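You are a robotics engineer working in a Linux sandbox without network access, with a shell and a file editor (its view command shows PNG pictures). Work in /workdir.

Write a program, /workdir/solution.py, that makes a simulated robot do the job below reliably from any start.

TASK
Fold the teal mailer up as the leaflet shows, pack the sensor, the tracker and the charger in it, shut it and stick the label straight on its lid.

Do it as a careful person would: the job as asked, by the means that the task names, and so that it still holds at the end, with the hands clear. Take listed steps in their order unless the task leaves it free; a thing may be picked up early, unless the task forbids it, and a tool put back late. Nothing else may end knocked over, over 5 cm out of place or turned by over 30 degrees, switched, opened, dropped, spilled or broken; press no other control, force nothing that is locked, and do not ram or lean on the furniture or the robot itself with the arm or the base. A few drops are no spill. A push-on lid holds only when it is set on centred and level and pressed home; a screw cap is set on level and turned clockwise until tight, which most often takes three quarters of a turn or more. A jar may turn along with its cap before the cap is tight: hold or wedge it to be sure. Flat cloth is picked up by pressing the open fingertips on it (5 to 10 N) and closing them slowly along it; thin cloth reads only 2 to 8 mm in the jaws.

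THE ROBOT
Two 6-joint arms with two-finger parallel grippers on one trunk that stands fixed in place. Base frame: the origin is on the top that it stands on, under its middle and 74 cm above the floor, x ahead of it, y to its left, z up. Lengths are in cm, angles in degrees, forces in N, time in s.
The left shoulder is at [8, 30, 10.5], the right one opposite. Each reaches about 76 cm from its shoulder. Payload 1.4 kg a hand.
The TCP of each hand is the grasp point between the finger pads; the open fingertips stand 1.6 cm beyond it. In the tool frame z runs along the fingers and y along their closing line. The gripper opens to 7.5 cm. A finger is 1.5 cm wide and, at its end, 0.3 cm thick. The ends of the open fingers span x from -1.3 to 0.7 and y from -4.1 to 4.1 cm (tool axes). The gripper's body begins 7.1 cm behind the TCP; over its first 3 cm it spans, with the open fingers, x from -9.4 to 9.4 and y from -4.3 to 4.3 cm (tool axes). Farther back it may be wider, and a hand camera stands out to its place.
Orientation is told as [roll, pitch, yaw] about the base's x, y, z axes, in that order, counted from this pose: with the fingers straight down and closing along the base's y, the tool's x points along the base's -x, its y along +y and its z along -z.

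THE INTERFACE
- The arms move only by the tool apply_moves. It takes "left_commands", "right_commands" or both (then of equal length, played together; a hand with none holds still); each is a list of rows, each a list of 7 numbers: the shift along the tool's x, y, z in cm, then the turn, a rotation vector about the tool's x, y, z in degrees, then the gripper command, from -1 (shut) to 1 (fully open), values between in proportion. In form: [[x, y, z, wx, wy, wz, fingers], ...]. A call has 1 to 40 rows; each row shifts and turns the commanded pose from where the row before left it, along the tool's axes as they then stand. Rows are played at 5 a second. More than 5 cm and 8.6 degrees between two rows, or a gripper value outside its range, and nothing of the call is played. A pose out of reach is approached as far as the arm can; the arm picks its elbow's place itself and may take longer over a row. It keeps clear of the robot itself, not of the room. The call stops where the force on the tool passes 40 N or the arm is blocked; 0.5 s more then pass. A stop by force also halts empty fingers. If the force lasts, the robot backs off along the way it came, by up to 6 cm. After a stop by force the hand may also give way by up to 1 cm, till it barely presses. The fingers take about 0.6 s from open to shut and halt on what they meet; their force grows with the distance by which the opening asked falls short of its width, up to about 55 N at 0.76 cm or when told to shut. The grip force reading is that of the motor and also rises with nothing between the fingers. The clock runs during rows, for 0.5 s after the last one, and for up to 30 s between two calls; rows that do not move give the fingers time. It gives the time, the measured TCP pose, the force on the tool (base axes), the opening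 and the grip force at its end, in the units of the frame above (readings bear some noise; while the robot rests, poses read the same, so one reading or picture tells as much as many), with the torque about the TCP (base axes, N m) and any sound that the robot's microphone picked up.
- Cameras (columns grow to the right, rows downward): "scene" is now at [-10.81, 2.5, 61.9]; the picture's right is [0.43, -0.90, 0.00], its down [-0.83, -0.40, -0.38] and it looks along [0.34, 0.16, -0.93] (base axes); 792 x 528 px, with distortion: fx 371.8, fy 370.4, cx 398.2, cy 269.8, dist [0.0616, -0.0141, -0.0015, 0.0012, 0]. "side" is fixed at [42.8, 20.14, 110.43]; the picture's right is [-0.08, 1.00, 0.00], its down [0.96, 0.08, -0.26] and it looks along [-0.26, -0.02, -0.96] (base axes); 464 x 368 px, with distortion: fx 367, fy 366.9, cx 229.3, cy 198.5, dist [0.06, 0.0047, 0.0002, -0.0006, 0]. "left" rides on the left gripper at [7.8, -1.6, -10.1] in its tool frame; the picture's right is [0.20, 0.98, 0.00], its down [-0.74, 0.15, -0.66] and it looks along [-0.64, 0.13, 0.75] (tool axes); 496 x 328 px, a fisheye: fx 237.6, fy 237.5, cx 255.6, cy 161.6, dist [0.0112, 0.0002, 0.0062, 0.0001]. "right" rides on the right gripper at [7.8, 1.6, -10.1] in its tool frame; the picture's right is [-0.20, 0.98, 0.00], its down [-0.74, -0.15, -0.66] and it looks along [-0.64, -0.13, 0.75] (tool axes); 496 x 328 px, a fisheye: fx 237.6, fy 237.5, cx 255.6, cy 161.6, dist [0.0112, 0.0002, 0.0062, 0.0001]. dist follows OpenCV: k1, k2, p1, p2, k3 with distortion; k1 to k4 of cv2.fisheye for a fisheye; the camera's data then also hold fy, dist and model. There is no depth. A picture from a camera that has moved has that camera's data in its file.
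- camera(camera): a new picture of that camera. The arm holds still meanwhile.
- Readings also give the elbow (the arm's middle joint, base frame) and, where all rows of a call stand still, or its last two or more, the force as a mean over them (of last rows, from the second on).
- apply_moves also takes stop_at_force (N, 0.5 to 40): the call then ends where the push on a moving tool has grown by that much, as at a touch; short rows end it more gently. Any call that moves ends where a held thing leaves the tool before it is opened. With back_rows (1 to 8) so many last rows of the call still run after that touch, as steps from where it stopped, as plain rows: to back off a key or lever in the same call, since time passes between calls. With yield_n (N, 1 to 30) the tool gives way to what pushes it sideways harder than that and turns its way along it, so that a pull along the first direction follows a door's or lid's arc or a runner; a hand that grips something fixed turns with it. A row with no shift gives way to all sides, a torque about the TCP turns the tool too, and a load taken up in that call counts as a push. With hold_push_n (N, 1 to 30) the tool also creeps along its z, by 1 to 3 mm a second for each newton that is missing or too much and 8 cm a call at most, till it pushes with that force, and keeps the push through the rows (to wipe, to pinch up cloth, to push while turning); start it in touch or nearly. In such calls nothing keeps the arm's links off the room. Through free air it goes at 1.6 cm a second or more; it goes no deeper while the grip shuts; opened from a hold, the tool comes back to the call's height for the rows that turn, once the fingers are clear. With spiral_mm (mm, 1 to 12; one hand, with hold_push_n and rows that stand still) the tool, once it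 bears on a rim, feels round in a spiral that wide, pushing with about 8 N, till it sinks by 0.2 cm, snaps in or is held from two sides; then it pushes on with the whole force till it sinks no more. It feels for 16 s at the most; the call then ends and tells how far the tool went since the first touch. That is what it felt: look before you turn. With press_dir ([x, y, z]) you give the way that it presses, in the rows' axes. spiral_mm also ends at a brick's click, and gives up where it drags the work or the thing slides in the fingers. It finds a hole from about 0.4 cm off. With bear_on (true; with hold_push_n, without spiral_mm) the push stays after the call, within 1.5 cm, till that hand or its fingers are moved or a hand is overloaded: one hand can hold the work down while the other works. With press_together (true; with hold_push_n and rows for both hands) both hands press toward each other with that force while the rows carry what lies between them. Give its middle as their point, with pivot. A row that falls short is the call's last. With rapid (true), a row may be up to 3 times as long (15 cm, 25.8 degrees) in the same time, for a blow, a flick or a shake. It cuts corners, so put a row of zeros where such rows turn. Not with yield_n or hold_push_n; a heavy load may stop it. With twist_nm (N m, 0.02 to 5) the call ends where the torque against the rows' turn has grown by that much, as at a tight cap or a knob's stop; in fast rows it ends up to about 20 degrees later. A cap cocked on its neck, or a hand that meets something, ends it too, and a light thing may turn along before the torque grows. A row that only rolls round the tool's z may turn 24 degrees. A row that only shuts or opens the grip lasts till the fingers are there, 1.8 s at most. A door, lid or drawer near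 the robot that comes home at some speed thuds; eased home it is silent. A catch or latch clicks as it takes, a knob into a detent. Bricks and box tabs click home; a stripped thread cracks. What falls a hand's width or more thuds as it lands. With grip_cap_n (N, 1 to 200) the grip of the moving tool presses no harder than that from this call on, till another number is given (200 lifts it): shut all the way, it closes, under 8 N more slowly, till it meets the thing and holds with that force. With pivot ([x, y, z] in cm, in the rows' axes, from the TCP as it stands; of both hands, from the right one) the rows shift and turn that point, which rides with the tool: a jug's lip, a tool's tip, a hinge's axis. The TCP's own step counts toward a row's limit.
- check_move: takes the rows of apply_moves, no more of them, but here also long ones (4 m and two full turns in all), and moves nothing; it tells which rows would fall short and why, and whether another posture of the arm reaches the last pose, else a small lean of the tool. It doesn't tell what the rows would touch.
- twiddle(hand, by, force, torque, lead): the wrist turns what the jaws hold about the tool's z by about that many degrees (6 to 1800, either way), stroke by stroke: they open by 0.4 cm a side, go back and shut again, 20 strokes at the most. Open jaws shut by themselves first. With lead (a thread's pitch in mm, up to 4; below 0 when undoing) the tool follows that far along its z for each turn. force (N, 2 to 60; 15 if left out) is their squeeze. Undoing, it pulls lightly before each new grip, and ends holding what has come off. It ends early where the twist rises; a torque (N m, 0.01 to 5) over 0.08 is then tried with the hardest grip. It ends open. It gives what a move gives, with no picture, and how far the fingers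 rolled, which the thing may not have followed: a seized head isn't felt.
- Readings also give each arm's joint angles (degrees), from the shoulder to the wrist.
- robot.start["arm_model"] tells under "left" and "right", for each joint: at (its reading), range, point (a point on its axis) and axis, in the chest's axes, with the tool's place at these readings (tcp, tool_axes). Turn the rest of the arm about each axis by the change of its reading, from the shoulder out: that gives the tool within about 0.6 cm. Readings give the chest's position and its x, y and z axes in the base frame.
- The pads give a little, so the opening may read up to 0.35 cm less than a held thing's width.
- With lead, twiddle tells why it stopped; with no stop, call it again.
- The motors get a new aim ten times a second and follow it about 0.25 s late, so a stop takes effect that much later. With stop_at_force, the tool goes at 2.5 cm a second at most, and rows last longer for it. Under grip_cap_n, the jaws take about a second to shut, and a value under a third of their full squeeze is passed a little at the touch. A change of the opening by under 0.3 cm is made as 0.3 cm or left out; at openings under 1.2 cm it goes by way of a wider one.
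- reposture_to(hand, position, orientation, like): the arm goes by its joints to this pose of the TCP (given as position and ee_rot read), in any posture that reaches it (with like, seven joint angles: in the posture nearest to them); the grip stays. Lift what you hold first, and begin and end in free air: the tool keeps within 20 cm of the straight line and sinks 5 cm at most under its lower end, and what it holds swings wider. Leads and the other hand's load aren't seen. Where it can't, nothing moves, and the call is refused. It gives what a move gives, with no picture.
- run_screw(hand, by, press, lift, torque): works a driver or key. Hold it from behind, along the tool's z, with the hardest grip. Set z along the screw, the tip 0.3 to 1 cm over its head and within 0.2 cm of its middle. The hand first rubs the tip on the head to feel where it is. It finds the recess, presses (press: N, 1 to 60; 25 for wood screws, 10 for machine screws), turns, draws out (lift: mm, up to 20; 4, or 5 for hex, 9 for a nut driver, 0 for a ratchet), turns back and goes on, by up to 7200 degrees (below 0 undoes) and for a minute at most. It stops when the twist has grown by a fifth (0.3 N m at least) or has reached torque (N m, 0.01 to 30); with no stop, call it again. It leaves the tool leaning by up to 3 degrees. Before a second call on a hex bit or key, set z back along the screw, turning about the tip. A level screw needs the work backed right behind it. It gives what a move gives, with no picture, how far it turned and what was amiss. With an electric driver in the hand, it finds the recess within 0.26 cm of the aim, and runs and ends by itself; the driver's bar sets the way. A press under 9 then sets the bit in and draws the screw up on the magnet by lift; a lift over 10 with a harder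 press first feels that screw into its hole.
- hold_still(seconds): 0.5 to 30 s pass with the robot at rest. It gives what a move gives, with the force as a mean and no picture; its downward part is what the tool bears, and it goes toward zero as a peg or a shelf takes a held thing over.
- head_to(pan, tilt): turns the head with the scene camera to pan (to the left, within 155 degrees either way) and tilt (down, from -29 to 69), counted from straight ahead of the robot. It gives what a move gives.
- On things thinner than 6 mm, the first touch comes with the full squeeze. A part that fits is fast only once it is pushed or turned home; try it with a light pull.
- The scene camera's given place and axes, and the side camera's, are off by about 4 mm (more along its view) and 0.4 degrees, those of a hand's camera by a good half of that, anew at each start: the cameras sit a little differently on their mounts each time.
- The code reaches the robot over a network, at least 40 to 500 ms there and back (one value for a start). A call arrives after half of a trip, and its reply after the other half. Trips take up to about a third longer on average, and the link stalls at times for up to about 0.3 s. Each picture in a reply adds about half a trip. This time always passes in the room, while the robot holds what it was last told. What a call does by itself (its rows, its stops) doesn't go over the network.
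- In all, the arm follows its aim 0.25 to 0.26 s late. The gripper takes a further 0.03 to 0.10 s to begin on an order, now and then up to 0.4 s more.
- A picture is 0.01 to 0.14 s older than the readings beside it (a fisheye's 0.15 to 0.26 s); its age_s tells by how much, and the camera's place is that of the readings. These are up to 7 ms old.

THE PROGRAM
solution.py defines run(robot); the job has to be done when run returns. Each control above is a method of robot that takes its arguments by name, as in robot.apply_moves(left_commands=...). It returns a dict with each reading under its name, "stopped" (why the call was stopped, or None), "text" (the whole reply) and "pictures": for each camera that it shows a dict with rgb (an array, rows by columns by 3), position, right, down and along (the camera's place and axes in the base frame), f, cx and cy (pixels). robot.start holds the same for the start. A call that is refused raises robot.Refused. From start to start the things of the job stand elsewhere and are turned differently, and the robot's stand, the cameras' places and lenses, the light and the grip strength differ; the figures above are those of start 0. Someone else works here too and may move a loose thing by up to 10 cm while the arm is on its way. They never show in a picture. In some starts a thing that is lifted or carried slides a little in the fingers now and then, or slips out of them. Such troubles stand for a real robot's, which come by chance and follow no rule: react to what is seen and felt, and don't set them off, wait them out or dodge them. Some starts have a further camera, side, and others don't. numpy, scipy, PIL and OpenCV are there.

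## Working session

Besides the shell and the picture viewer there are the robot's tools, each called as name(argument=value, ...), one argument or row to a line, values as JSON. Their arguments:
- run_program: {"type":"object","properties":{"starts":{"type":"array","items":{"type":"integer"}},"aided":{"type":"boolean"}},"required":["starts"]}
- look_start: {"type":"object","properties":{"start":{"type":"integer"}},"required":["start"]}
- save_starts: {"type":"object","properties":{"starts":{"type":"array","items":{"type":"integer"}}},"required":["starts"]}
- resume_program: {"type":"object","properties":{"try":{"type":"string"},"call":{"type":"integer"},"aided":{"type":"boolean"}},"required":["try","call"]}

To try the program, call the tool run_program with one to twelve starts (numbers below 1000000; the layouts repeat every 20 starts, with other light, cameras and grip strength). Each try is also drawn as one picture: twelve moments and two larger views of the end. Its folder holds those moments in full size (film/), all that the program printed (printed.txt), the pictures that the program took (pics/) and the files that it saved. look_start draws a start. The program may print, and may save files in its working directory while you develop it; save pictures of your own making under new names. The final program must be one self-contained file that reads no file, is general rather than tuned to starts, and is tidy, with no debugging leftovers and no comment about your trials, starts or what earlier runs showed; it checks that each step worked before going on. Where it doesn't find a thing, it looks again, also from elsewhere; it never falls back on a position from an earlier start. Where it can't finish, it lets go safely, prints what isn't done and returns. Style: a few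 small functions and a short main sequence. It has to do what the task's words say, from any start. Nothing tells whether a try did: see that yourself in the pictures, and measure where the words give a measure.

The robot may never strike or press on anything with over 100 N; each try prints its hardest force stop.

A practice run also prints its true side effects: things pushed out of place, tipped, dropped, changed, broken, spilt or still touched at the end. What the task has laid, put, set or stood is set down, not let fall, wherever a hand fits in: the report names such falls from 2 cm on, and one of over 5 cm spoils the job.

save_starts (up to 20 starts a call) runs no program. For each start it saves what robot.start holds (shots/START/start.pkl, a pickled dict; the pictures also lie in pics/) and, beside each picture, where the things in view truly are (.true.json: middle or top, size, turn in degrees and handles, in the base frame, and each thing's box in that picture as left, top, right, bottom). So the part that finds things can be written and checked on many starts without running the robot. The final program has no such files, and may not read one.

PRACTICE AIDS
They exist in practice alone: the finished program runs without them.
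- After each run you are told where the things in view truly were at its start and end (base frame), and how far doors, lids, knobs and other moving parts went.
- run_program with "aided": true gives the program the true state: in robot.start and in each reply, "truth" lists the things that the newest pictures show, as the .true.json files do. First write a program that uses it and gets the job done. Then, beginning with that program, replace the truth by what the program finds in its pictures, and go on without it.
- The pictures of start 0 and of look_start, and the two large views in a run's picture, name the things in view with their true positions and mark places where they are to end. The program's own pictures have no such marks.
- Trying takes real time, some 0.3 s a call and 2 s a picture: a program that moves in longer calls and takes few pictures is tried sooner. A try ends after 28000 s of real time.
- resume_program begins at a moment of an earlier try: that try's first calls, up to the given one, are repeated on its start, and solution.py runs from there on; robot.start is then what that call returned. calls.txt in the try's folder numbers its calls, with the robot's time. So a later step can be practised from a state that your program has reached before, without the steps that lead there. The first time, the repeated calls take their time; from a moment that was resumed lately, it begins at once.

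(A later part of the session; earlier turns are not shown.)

```bash
cd /workdir; ls dev; wc -l dev/*.py
```

```text
allv.pkl
build.sh
calib.pkl
core.py
data.py
dbg.py
ed.py
exp.py
f1.py
f2.py
f3.py
f4.py
fd.py
find.py
flat.py
fold.py
g1.py
g2.py
g3.py
g4.py
g5.py
g6.py
geo.py
harness.py
job.py
kin.py
kinjob.py
label.py
lib0.py
lid.py
main.py
mj.py
mock.py
montage.py
mt.py
off.py
old
pack.py
pr.sh
see.py
steps.py
sysid.py
t1.py
t10.py
t11.py
t12.py
t13.py
t14.py
t15.py
t16.py
t17.py
t18.py
t19.py
t2.py
t20.py
t21.py
t22.py
t23.py
t24.py
t25.py
t26.py
t27.py
t28.py
t29.py
t3.py
t30.py
t4.py
t5.py
t6.py
t7.py
t8.py
t9.py
tc.py
te.py
tm.py
tv.py
v1.py
v2.py
v3.py
v4.py
   390 dev/core.py
    11 dev/data.py
    22 dev/dbg.py
     2 dev/ed.py
    25 dev/exp.py
    14 dev/f1.py
    13 dev/f2.py
    24 dev/f3.py
    22 dev/f4.py
    39 dev/fd.py
   187 dev/find.py
    40 dev/flat.py
    73 dev/fold.py
    50 dev/g1.py
    22 dev/g2.py
    46 dev/g3.py
    44 dev/g4.py
    22 dev/g5.py
    24 dev/g6.py
    42 dev/geo.py
   184 dev/harness.py
   122 dev/job.py
    35 dev/kin.py
    76 dev/kinjob.py
   112 dev/label.py
    73 dev/lib0.py
    86 dev/lid.py
    19 dev/main.py
    22 dev/mj.py
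   167 dev/mock.py
    17 dev/montage.py
    15 dev/mt.py
    15 dev/off.py
   120 dev/pack.py
   162 dev/see.py
   256 dev/steps.py
    19 dev/sysid.py
    20 dev/t1.py
    13 dev/t10.py
    23 dev/t11.py
    31 dev/t12.py
     8 dev/t13.py
    30 dev/t14.py
    20 dev/t15.py
     7 dev/t16.py
     8 dev/t17.py
    15 dev/t18.py
     8 dev/t19.py
    16 dev/t2.py
    15 dev/t20.py
     3 dev/t21.py
     5 dev/t22.py
    17 dev/t23.py
    30 dev/t24.py
    13 dev/t25.py
    31 dev/t26.py
    20 dev/t27.py
     8 dev/t28.py
     8 dev/t29.py
    24 dev/t3.py
    21 dev/t30.py
    20 dev/t4.py
    14 dev/t5.py
     7 dev/t6.py
    12 dev/t7.py
     6 dev/t8.py
    20 dev/t9.py
    23 dev/tc.py
     9 dev/te.py
    30 dev/tm.py
    19 dev/tv.py
    12 dev/v1.py
    14 dev/v2.py
     4 dev/v3.py
     7 dev/v4.py
  3203 total
```

```bash
cd /workdir/dev; cat core.py
```

```text
import re
from contextlib import suppress

import cv2
import numpy as np
from scipy.ndimage import map_coordinates
from scipy.optimize import least_squares
from scipy.spatial import cKDTree
from scipy.spatial.transform import Rotation

X, Y, Z = np.eye(3)
DOWN = np.diag([-1.0, 1.0, -1.0])
TIP = np.array([-0.15, 0.0, 1.6])
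JOINTS = [0, 1, 3, 4, 5, 6]
STIFFNESS = np.array([80.0, 80.0, 80.0, 10.0, 10.0, 10.0])
FRICTION = np.radians([0.45, 0.85, 0.95, 0.8, 0.85, 0.8])
SAG = np.radians([0, 0.003, 0.008, 0.04, 0.075, 0.02])
OPEN = 7.5
HULL = np.array([(x, y * s, z) for s in (-1, 1) for x, y, z in
                 [(9.4, 2.9, -11.3), (9.4, 2.9, -14.1), (-9.4, 4.3, -7.2), (0.8, 4.3, -7.2), (-7.7, 3.3, -19.0)]])
BALLS = np.array([(8.0, 1.7, -12.8, 1.9), (3.4, 1.0, -11.7, 1.7), (-4.3, 0, -12.0, 3.0), (-4.3, 0, -16.3, 3.1),
                  (-6.5, 0, -20.4, 3.8)] + [(x, y, -8.2, 1.7) for x in (-8.5, -4.3, 0.0) for y in (-4.6, 0, 4.6)])
FINGER = np.array([(0, 0, -0.8, 0.9), (-0.7, 0, -2.6, 1.4), (-2.0, 0, -4.5, 2.3)])
LINKS = np.maximum(0, 1 - np.abs(np.r_[4, np.linspace(3, 1, 15), 0][:, None] - np.arange(6)))
MAST = np.array([(0, 0, 0), (-10.8, 0, 62)])


class Stuck(Exception):
    """A step could not be done."""


def unit(v):
    v = np.asarray(v, float)
    return v / np.linalg.norm(v)


def spin(w):
    return cv2.Rodrigues(np.asarray(w, float))[0]


def turn(axis, degrees):
    return spin(unit(axis) * np.radians(degrees))


def turn_of(R):
    return cv2.Rodrigues(R)[0].ravel()


def off_segment(points, a, b):
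    share = np.clip(np.sum((points - a) * (b - a), -1) / np.sum((b - a) ** 2, -1), 0, 1)
    return np.linalg.norm(points - a - share[..., None] * (b - a), axis=-1)


def hand(yaw, tilt=0.0, roll=0.0):
    """Tool axes: heading, fingers tilted toward the heading, then leaned to its left."""
    return turn(Z, yaw) @ turn(X, roll) @ turn(Y, -tilt) @ DOWN


def pointing(along, camera):
    """Tool axes with the fingers along one direction and the camera's side toward another."""
    z = unit(along)
    y = unit(np.cross(z, camera))
    return np.c_[np.cross(y, z), y, z]


class Aim:
    """Where the fingertips should be, with the opening and the force they should exert."""

    def __init__(self, p, R, gap=0.0, force=(0, 0, 0)):
        self.p, self.R, self.gap, self.force = np.asarray(p, float), R, gap, np.asarray(force, float)

    def but(self, by=(0, 0, 0), **changes):
        fields = {"p": self.p + by, "R": self.R, "gap": self.gap, "force": self.force}
        return Aim(**{**fields, **changes})

    def toward(self, other, t):
        R = spin(turn_of(other.R @ self.R.T) * t) @ self.R
        return Aim(self.p + (other.p - self.p) * t, R, self.gap + (other.gap - self.gap) * t,
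                   self.force + (other.force - self.force) * t)


class Arm:
    """Kinematics of one arm, with the joint zero errors and the friction of its soft joints."""

    def __init__(self, start, name):
        model, chest = start["arm_model"][name], np.array([0.0, 0.0, 10.5])
        self.name, self.side = name, 1 if name == "left" else -1
        self.home = np.radians(model["at"])[JOINTS]
        self.limits = np.radians(model["range"])[JOINTS]
        self.points = np.array(model["point"])[JOINTS] + chest
        self.axes = np.array([unit(model["axis"][j]) for j in JOINTS])
        self.crosses = np.cross(np.eye(3), self.axes[:, None])
        self.tool = Rotation.from_matrix(np.array(model["tool_axes"]).T).as_matrix()
        self.tip = np.array(model["tcp"]) + chest + self.tool @ TIP
        self.zero, self.mount, self.base = np.zeros(6), np.zeros(6), np.zeros(3)
        self.trim = np.zeros(6)
        self.way = np.zeros(6)
        self.read(start)
        self.resync()

    def chain(self, q):
        """Fingertip, tool axes, joint places and joint axes for one set of joint angles or a stack of them."""
        R, t, points, axes = np.eye(3), np.zeros(3), [], []
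        for point, axis, cross, angle in zip(self.points, self.axes, self.crosses, np.moveaxis(q - self.home, -1, 0)):
            turned = R @ (np.eye(3) + np.multiply.outer(np.sin(angle), cross) + np.multiply.outer(1 - np.cos(angle), cross @ cross))
            t, R = t + (R - turned) @ point, turned
            points.append(R @ point + t)
            axes.append(R @ axis)
        return R @ self.tip + t, R @ self.tool, np.stack(points, -2), np.stack(axes, -2)

    def forward(self, q):
        p, R, points, axes = self.chain(q)
        return p, R, np.vstack([np.cross(axes, p - points).T, 15 * axes.T])

    def balls(self, q, gap=0.0):
        """Centres and radii of balls that fill the hand and, after these, the arm from its wrist to its foot."""
        p, R, points, _ = self.chain(q)
        held = np.vstack([BALLS * (1, -self.side, 1, 1), FINGER + (0, gap / 2, 0, 0), FINGER - (0, gap / 2, 0, 0)])
        centres = [p[..., None, :] + held[:, :3] @ np.swapaxes(R, -1, -2), LINKS @ points]
        return np.concatenate(centres, -2), np.r_[held[:, 3], np.full(len(LINKS), 4.5)]

    def body(self):
        """Balls that cover the whole arm as it stands, with its foot and plate."""
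        centres, radii = self.balls(self.bent(), self.gap)
        return np.vstack([centres, self.points[0] * (1, 1, 0) + [-7 * Y, Z, 7 * Y]]), np.r_[radii, 3, 4.5, 3]

    def clearance(self, q):
        """How far the hand keeps from its own arm and from the mast."""
        (centres, radii), points = self.balls(q), self.chain(q)[2][..., None, :]
        centres, radii, foot = centres[..., :-len(LINKS), :], radii[:-len(LINKS)], self.points[0]
        gaps = [off_segment(centres, foot - 10 * Z, foot + 5.5 * Z) - 5, off_segment(centres, points[..., 1, :, :], points[..., 2, :, :]) - 4.8,
                off_segment(centres, *MAST) - 3.3, np.linalg.norm(centres + 3 * Z, axis=-1) - 7.5]
        return (np.min(gaps, 0) - radii).min(-1)

    def inverse(self, p, R, q, margin=0.0):
        low, high = (self.limits + self.zero[:, None] + np.radians([margin, -margin])).T
        for _ in range(60):
            at, axes, jacobian = self.forward(q)
            error = np.r_[p - at, 15 * turn_of(R @ axes.T)]
            if np.linalg.norm(error) < 0.005:
                break
            weight = np.array([1, 1, 1, 0.3, 0.3, 0.3])
            free = np.ones(6)
            for _ in range(2):
                J = jacobian * weight[:, None] * free
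                step = J.T @ np.linalg.solve(J @ J.T + 0.05 * np.eye(6), error * weight)
                free = free * ~(((q <= low) & (step < 0)) | ((q >= high) & (step > 0)))
            if np.abs(step).max() < 1e-4:
                break
            q = np.clip(q + step * min(1, 0.3 / np.abs(step).max()), low, high)
        return q, np.linalg.norm(error)

    def read(self, reply):
        self.q = np.radians(reply[self.name + "_joint angles"])[JOINTS]
        R = Rotation.from_euler("xyz", reply[self.name + "_ee_rot"], degrees=True).as_matrix() @ DOWN
        self.told = (np.array(reply[self.name + "_position"]) + R @ TIP, R)
        self.gap = reply[self.name + "_gripper_width"]
        self.force = np.array(reply[self.name + "_ft_force"])  # DEV

    def sag(self, q):
        """How far the weight of the hand bends each joint beyond what its motor reads."""
        _, R, jacobian = self.forward(q)
        return -SAG * (jacobian[2] + np.cross(-11 * R[:, 2], Z) @ jacobian[3:] / 15)

    def bent(self):
        return self.q + self.zero + self.sag(self.q)

    def pose(self):
        p, R, _ = self.forward(self.bent())
        return p + self.base, R

    def solve(self, aim, margin=1.5):
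        return self.inverse(aim.p - self.base, aim.R, self.goal, margin)

    def posture(self, aim, margin=3.0):
        """Joint angles for an aim, wherever the arm is now, and by how much they miss it."""
        seed = self.home.copy()
        seed[0] = self.axes[0, 2] * np.arctan2(*(aim.p - 12 * aim.R[:, 2] - self.points[0])[1::-1])
        seed[5] -= self.axes[5] @ self.tool[:, 2] * turn_of(aim.R.T @ self.forward(seed)[1])[2]
        return self.inverse(aim.p - self.base, aim.R, seed, margin)

    def room(self, aim):
        """The hand's clearance at an aim; there is none if it does not get there or meets the table."""
        q, miss = self.posture(aim)
        return -np.inf if miss > 0.1 or (aim.p + HULL @ aim.R.T)[:, 2].min() < 0.7 else self.clearance(q)

    def reaches(self, aims, room=0.7):
        return all(self.room(aim) > room for aim in aims)

    def swing(self, aim, obstacles):
        """Joint angles on the way to an aim, by three way points that are bred until the path keeps clear."""
        end, gap, tree, dice = self.posture(aim)[0], max(aim.gap, self.gap), cKDTree(obstacles), np.random.default_rng(0)

        def paths(vias, count):
            knots = np.linspace(self.goal, end, 5) + np.pad(vias, ((0, 0), (1, 1), (0, 0)))
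            blend = np.maximum(0, 1 - np.abs(np.linspace(0, 4, count + 1)[:, None] - np.arange(5)))
            return np.clip(blend @ knots, *(self.limits + self.zero[:, None] + np.radians([3, -3])).T)

        def costs(qs):
            centres, radii = self.balls(qs, gap)
            centres, radii = centres[..., :-8, :] + self.base, radii[:-8]
            rooms = np.min([tree.query(centres, distance_upper_bound=8)[0], centres[..., 2], centres[..., 0] + 8], 0) - radii
            moved = np.linalg.norm(np.gradient(centres, axis=1), axis=-1)
            crowded = (np.maximum(0, 3.5 - rooms) ** 3 * moved).sum(-1) + 5 * np.maximum(0, 3 - self.clearance(qs)) ** 3 * moved.mean(-1)
            return crowded.sum(1) + 8 * np.linalg.norm(np.diff(qs, axis=1), axis=-1).sum(1)

        high = self.posture(Aim((42, 30 * self.side, 30), hand(0, 40)))[0]
        bulge = (high - np.linspace(self.goal, end, 5)[1:4]) * (0, 1, 1, 1, 1, 0)
        vias = np.multiply.outer(np.linspace(0, 1.2, 7), bulge)
        for spread in np.geomspace(0.25, 0.04, 9):
            best = vias[np.argsort(costs(paths(vias, 32)))[:4]]
            vias = np.vstack([best, np.repeat(best, 9, 0) + dice.normal(0, spread, (36, 3, 6)) * (dice.random((36, 3, 6)) < 0.4)])
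        return paths(best[:1], 4 * int(np.degrees(np.abs(end - self.goal).max()) / 24 + 2))[0, 1:]

    def resync(self):
        self.sent, self.goal = self.told, self.bent()
        self.aim = Aim(*self.pose(), gap=self.aim.gap if hasattr(self, "aim") else OPEN)

    def command(self, aim):
        """The pose to send so that the hand comes to lie at the aim and exerts its force."""
        goal, _ = self.solve(aim)
        self.worst = max(getattr(self, 'worst', 0), self.solve(aim)[1])  # DEV
        self.way = np.clip(self.way + (goal - self.goal) / np.radians(0.15), -1, 1)
        self.goal, self.aim = goal, aim
        load = self.forward(goal)[2][:3].T @ aim.force / 100 / STIFFNESS
        q = goal - self.zero - self.sag(goal) + self.way * FRICTION + self.trim + load
        return self.forward(np.clip(q, *(self.limits + np.radians([0.3, -0.3])).T))[:2]

    def row(self, pose, share):
        """The row that takes the command by this share of its way to the pose."""
        (p0, R0), (p1, R1) = self.sent, pose
        R = R0 @ spin(turn_of(R0.T @ R1) * share)
        self.sent = (p0 - R0 @ TIP) * (1 - share) + (p1 - R1 @ TIP) * share + R @ TIP, R
        return row_between((p0, R0), self.sent, self.aim.gap)


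def row_between(a, b, gap):
    shift = a[1].T @ (b[0] - b[1] @ TIP - a[0]) + TIP
    return np.r_[shift, np.degrees(turn_of(a[1].T @ b[1])), np.clip(2 * gap / OPEN - 1, -1, 1)].tolist()


def steps(a, b, stride, swing):
    return int(np.ceil(max(1e-6, np.linalg.norm(a[0] - b[0]) / stride, np.degrees(np.linalg.norm(turn_of(a[1].T @ b[1]))) / swing)))


class Rig:
    """Both arms and their motion."""

    def __init__(self, robot):
        self.robot, self.clicks = robot, 0
        self.arms = self.left, self.right = Arm(robot.start, "left"), Arm(robot.start, "right")

    def obstacles(self):
        """Points that a swinging hand keeps away from."""
        return np.linspace(*MAST, 30)

    def note(self, reply):
        """Take in a reply's readings, and tell why the call was cut short, if it was."""
        self.clicks += str(reply.get("heard")).count("click")
        short = " ".join(f"{name}: {reply[name]}" for name in reply if "out of reach" in name)
        for arm in self.arms:
            arm.read(reply)
            if reply["stopped"] or f"{arm.name} hand" in short:
                arm.resync()
        return reply["stopped"] or short

    def wait(self, seconds):
        self.note(self.robot.hold_still(seconds=seconds))

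    def recover(self):
        """After a call that broke off, tell each arm to stay where it stands."""
        reply = self.robot.hold_still(seconds=0.5)
        for arm in self.arms:
            position, orientation, like = (reply[f"{arm.name}_{reading}"] for reading in ("position", "ee_rot", "joint angles"))
            with suppress(self.robot.Refused):
                self.robot.reposture_to(hand=arm.name, position=position, orientation=orientation, like=like)
            arm.read(reply)
            arm.resync()

    def play(self, ticks):
        """Send the arms through these aims, a row or more for each; tells how many were begun, and what cut it."""
        rows = []
        for count, tick in enumerate(ticks, 1):
            poses = {arm: arm.command(aim) for arm, aim in tick.items()}
            for left in range(max(steps(arm.sent, pose, 4.6, 8.5) for arm, pose in poses.items()), 0, -1):
                rows.append((count, {arm: (arm.row(pose, 1 / left), arm.sent, arm.goal, arm.aim) for arm, pose in poses.items()}))
        for arm in ticks[0]:  # DEV
            if arm.worst > 0.3: print('     ? IK', arm.name, round(arm.worst, 1), np.degrees(arm.goal).round())  # DEV
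            arm.worst = 0  # DEV
        for first in range(0, len(rows), 40):
            chunk = rows[first:first + 40]
            try:
                reply = self.robot.apply_moves(**{f"{arm.name}_commands": [row[arm][0] for _, row in chunk] for arm in ticks[0]})
            except self.robot.Refused as why:
                print('  REFUSED', why, [(a.name, np.round([row[a][0] for _, row in chunk], 2).tolist()) for a in ticks[0]])  # DEV
                self.recover()
                off = [sum(np.linalg.norm(arm.aim.p - state[3].p) for arm, state in states.items()) for _, states in chunk]
                return chunk[np.argmin(off)][0], f"the call broke off: {why}"
            last = re.search(r"row (\d+)", reply["stopped"] or " ".join(reply[name] for name in reply if "out of reach" in name))
            begun, states = chunk[min(int(last[1]), len(chunk)) - 1 if last else -1]
            for arm, state in states.items():
                _, arm.sent, arm.goal, arm.aim = state
            cut = self.note(reply)
            if cut:
                return begun, cut
        return len(ticks), None

    def move(self, paths, speed=15.0, rest=0):
        """Lead each arm through its list of aims, in step with the other, at speed cm/s."""
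        paths = {arm: [arm.aim] + (path if isinstance(path, list) else [path]) for arm, path in paths.items()}
        pressing = {arm: arm.aim for arm in self.arms if arm.aim.force.any()}
        ticks = []
        for k in range(1, max(map(len, paths.values()))):
            legs = {arm: (path[min(k - 1, len(path) - 1)], path[min(k, len(path) - 1)]) for arm, path in paths.items()}
            count = max(steps((a.p, a.R), (b.p, b.R), speed / 5, 7.0) for a, b in legs.values())
            ticks += [{arm: a.toward(b, i / count) for arm, (a, b) in legs.items()} for i in range(1, count + 1)]
        ticks += ticks[-1:] * rest
        for cuts in range(9):
            begun, cut = self.play(ticks)
            if not cut or ("out of reach" in cut and begun == len(ticks)):
                return
            if not re.search("left the tool|out of reach|broke off", cut):
                break
            ticks = [{**pressing, **tick} for tick in ticks[min(begun + cuts // 3, len(ticks) - 1):]]
        raise Stuck(f"the arm was held up ({cut})")

    def travel(self, aims, rest=0):
        """Swing the arms by their joints to these aims."""
        others = [centres + radii[:, None] * way for centres, radii in (arm.body() for arm in self.arms if arm not in aims) for way in (X, Y, Z, -X, -Y, -Z)]
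        swings = {arm: arm.swing(aim, np.vstack([self.obstacles(), *others])) for arm, aim in aims.items()}
        self.move({arm: [Aim(p + arm.base, R, aims[arm].gap) for p, R, _ in map(arm.forward, qs)] for arm, qs in swings.items()}, 20, rest)

    def allows(self, arm, aim):
        """Whether the robot's own guard lets the hand come down to an aim and stray a little about it."""
        strays = [aim.but(by=by) for by in (7 * Z, -0.5 * Z, X, Y, -X, -Y)]
        qs = [*np.linspace(arm.goal, arm.posture(strays[0])[0], 7)[1:-1], *(arm.posture(stray)[0] for stray in strays)]
        poses = [arm.sent] + [arm.forward(q - arm.zero - arm.sag(q))[:2] for q in qs]
        rows = [row_between(a, b, aim.gap) for a, b in zip(poses, poses[1:])]
        short = re.search(r"short: row ([\d, ]+)", self.robot.check_move(**{f"{arm.name}_commands": rows})["text"])
        return not short or int(short[1].split(",")[-1]) <= 5

    def guide(self, arm, aims, speed=8.0, drift=(0, 0, 0)):
        """Go through the aims one by one, making up for the lag, but not where the hand presses hard."""
        for aim in aims:
            self.move({arm: aim.but(by=drift)}, speed)
            lag = aim.p - arm.pose()[0]
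            if np.linalg.norm(aim.force) > 7:
                lag -= unit(aim.force) * (unit(aim.force) @ lag)
            drift = np.clip(drift + 0.7 * lag, -2.5, 2.5)
        return drift

    def settle(self, arms, tolerance=0.2, tries=3):
        """In free air, trim the commands until the joints stand at their goals."""
        for _ in range(tries):
            off = [arm for arm in arms if np.linalg.norm(arm.forward(arm.bent())[0] - arm.forward(arm.goal)[0]) > tolerance]
            if not off:
                return
            for arm in off:
                error = arm.goal - arm.bent()
                short = (error * arm.way > 0) | (np.abs(error) < np.radians(0.15))
                arm.trim = np.clip(arm.trim + np.where(short, error, 0.5 * error), -0.02, 0.02)
                arm.way = np.where(short, arm.way, np.sign(error))
            self.move({arm: arm.aim for arm in off}, rest=1)

    def lift(self, *arms, by=8.0, gap=None):
        """Take the force off and go straight up."""
        loose = {arm: arm.aim.but(force=(0, 0, 0), gap=arm.aim.gap if gap is None else gap) for arm in arms}
        self.move({arm: [aim, aim, aim.but(by=by * Z)] for arm, aim in loose.items()})

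    def aside(self, *arms):
        """Take the hands out of the way and out of the picture."""
        for _ in range(3):
            aims = {arm: Aim((33, 34 * arm.side, 13), hand(0, 10), arm.aim.gap) for arm in arms or self.arms}
            aims = {arm: aim for arm, aim in aims.items() if np.linalg.norm(arm.aim.p - aim.p) > 1}
            if not aims:
                return
            with suppress(Stuck):
                self.travel(aims)

    def let_go(self):
        """Set down what a hand carries, loosen the grips and draw back from the work."""
        for arm in self.arms:
            here = Aim(*arm.pose(), arm.aim.gap)
            if arm.gap > arm.aim.gap + 3:
                here = here.but(p=(*here.p[:2], 0.7))
            loose = here.but(gap=min(OPEN, arm.gap + 2))
            back = loose.but(by=-3 * loose.R[:, 2])
            if here.p[2] < 12.5 or arm.aim.force.any():
                with suppress(Stuck):
                    self.move({arm: [here, loose, loose, loose, back, back.but(by=max(2, 10 - back.p[2]) * Z)]}, speed=8)
```

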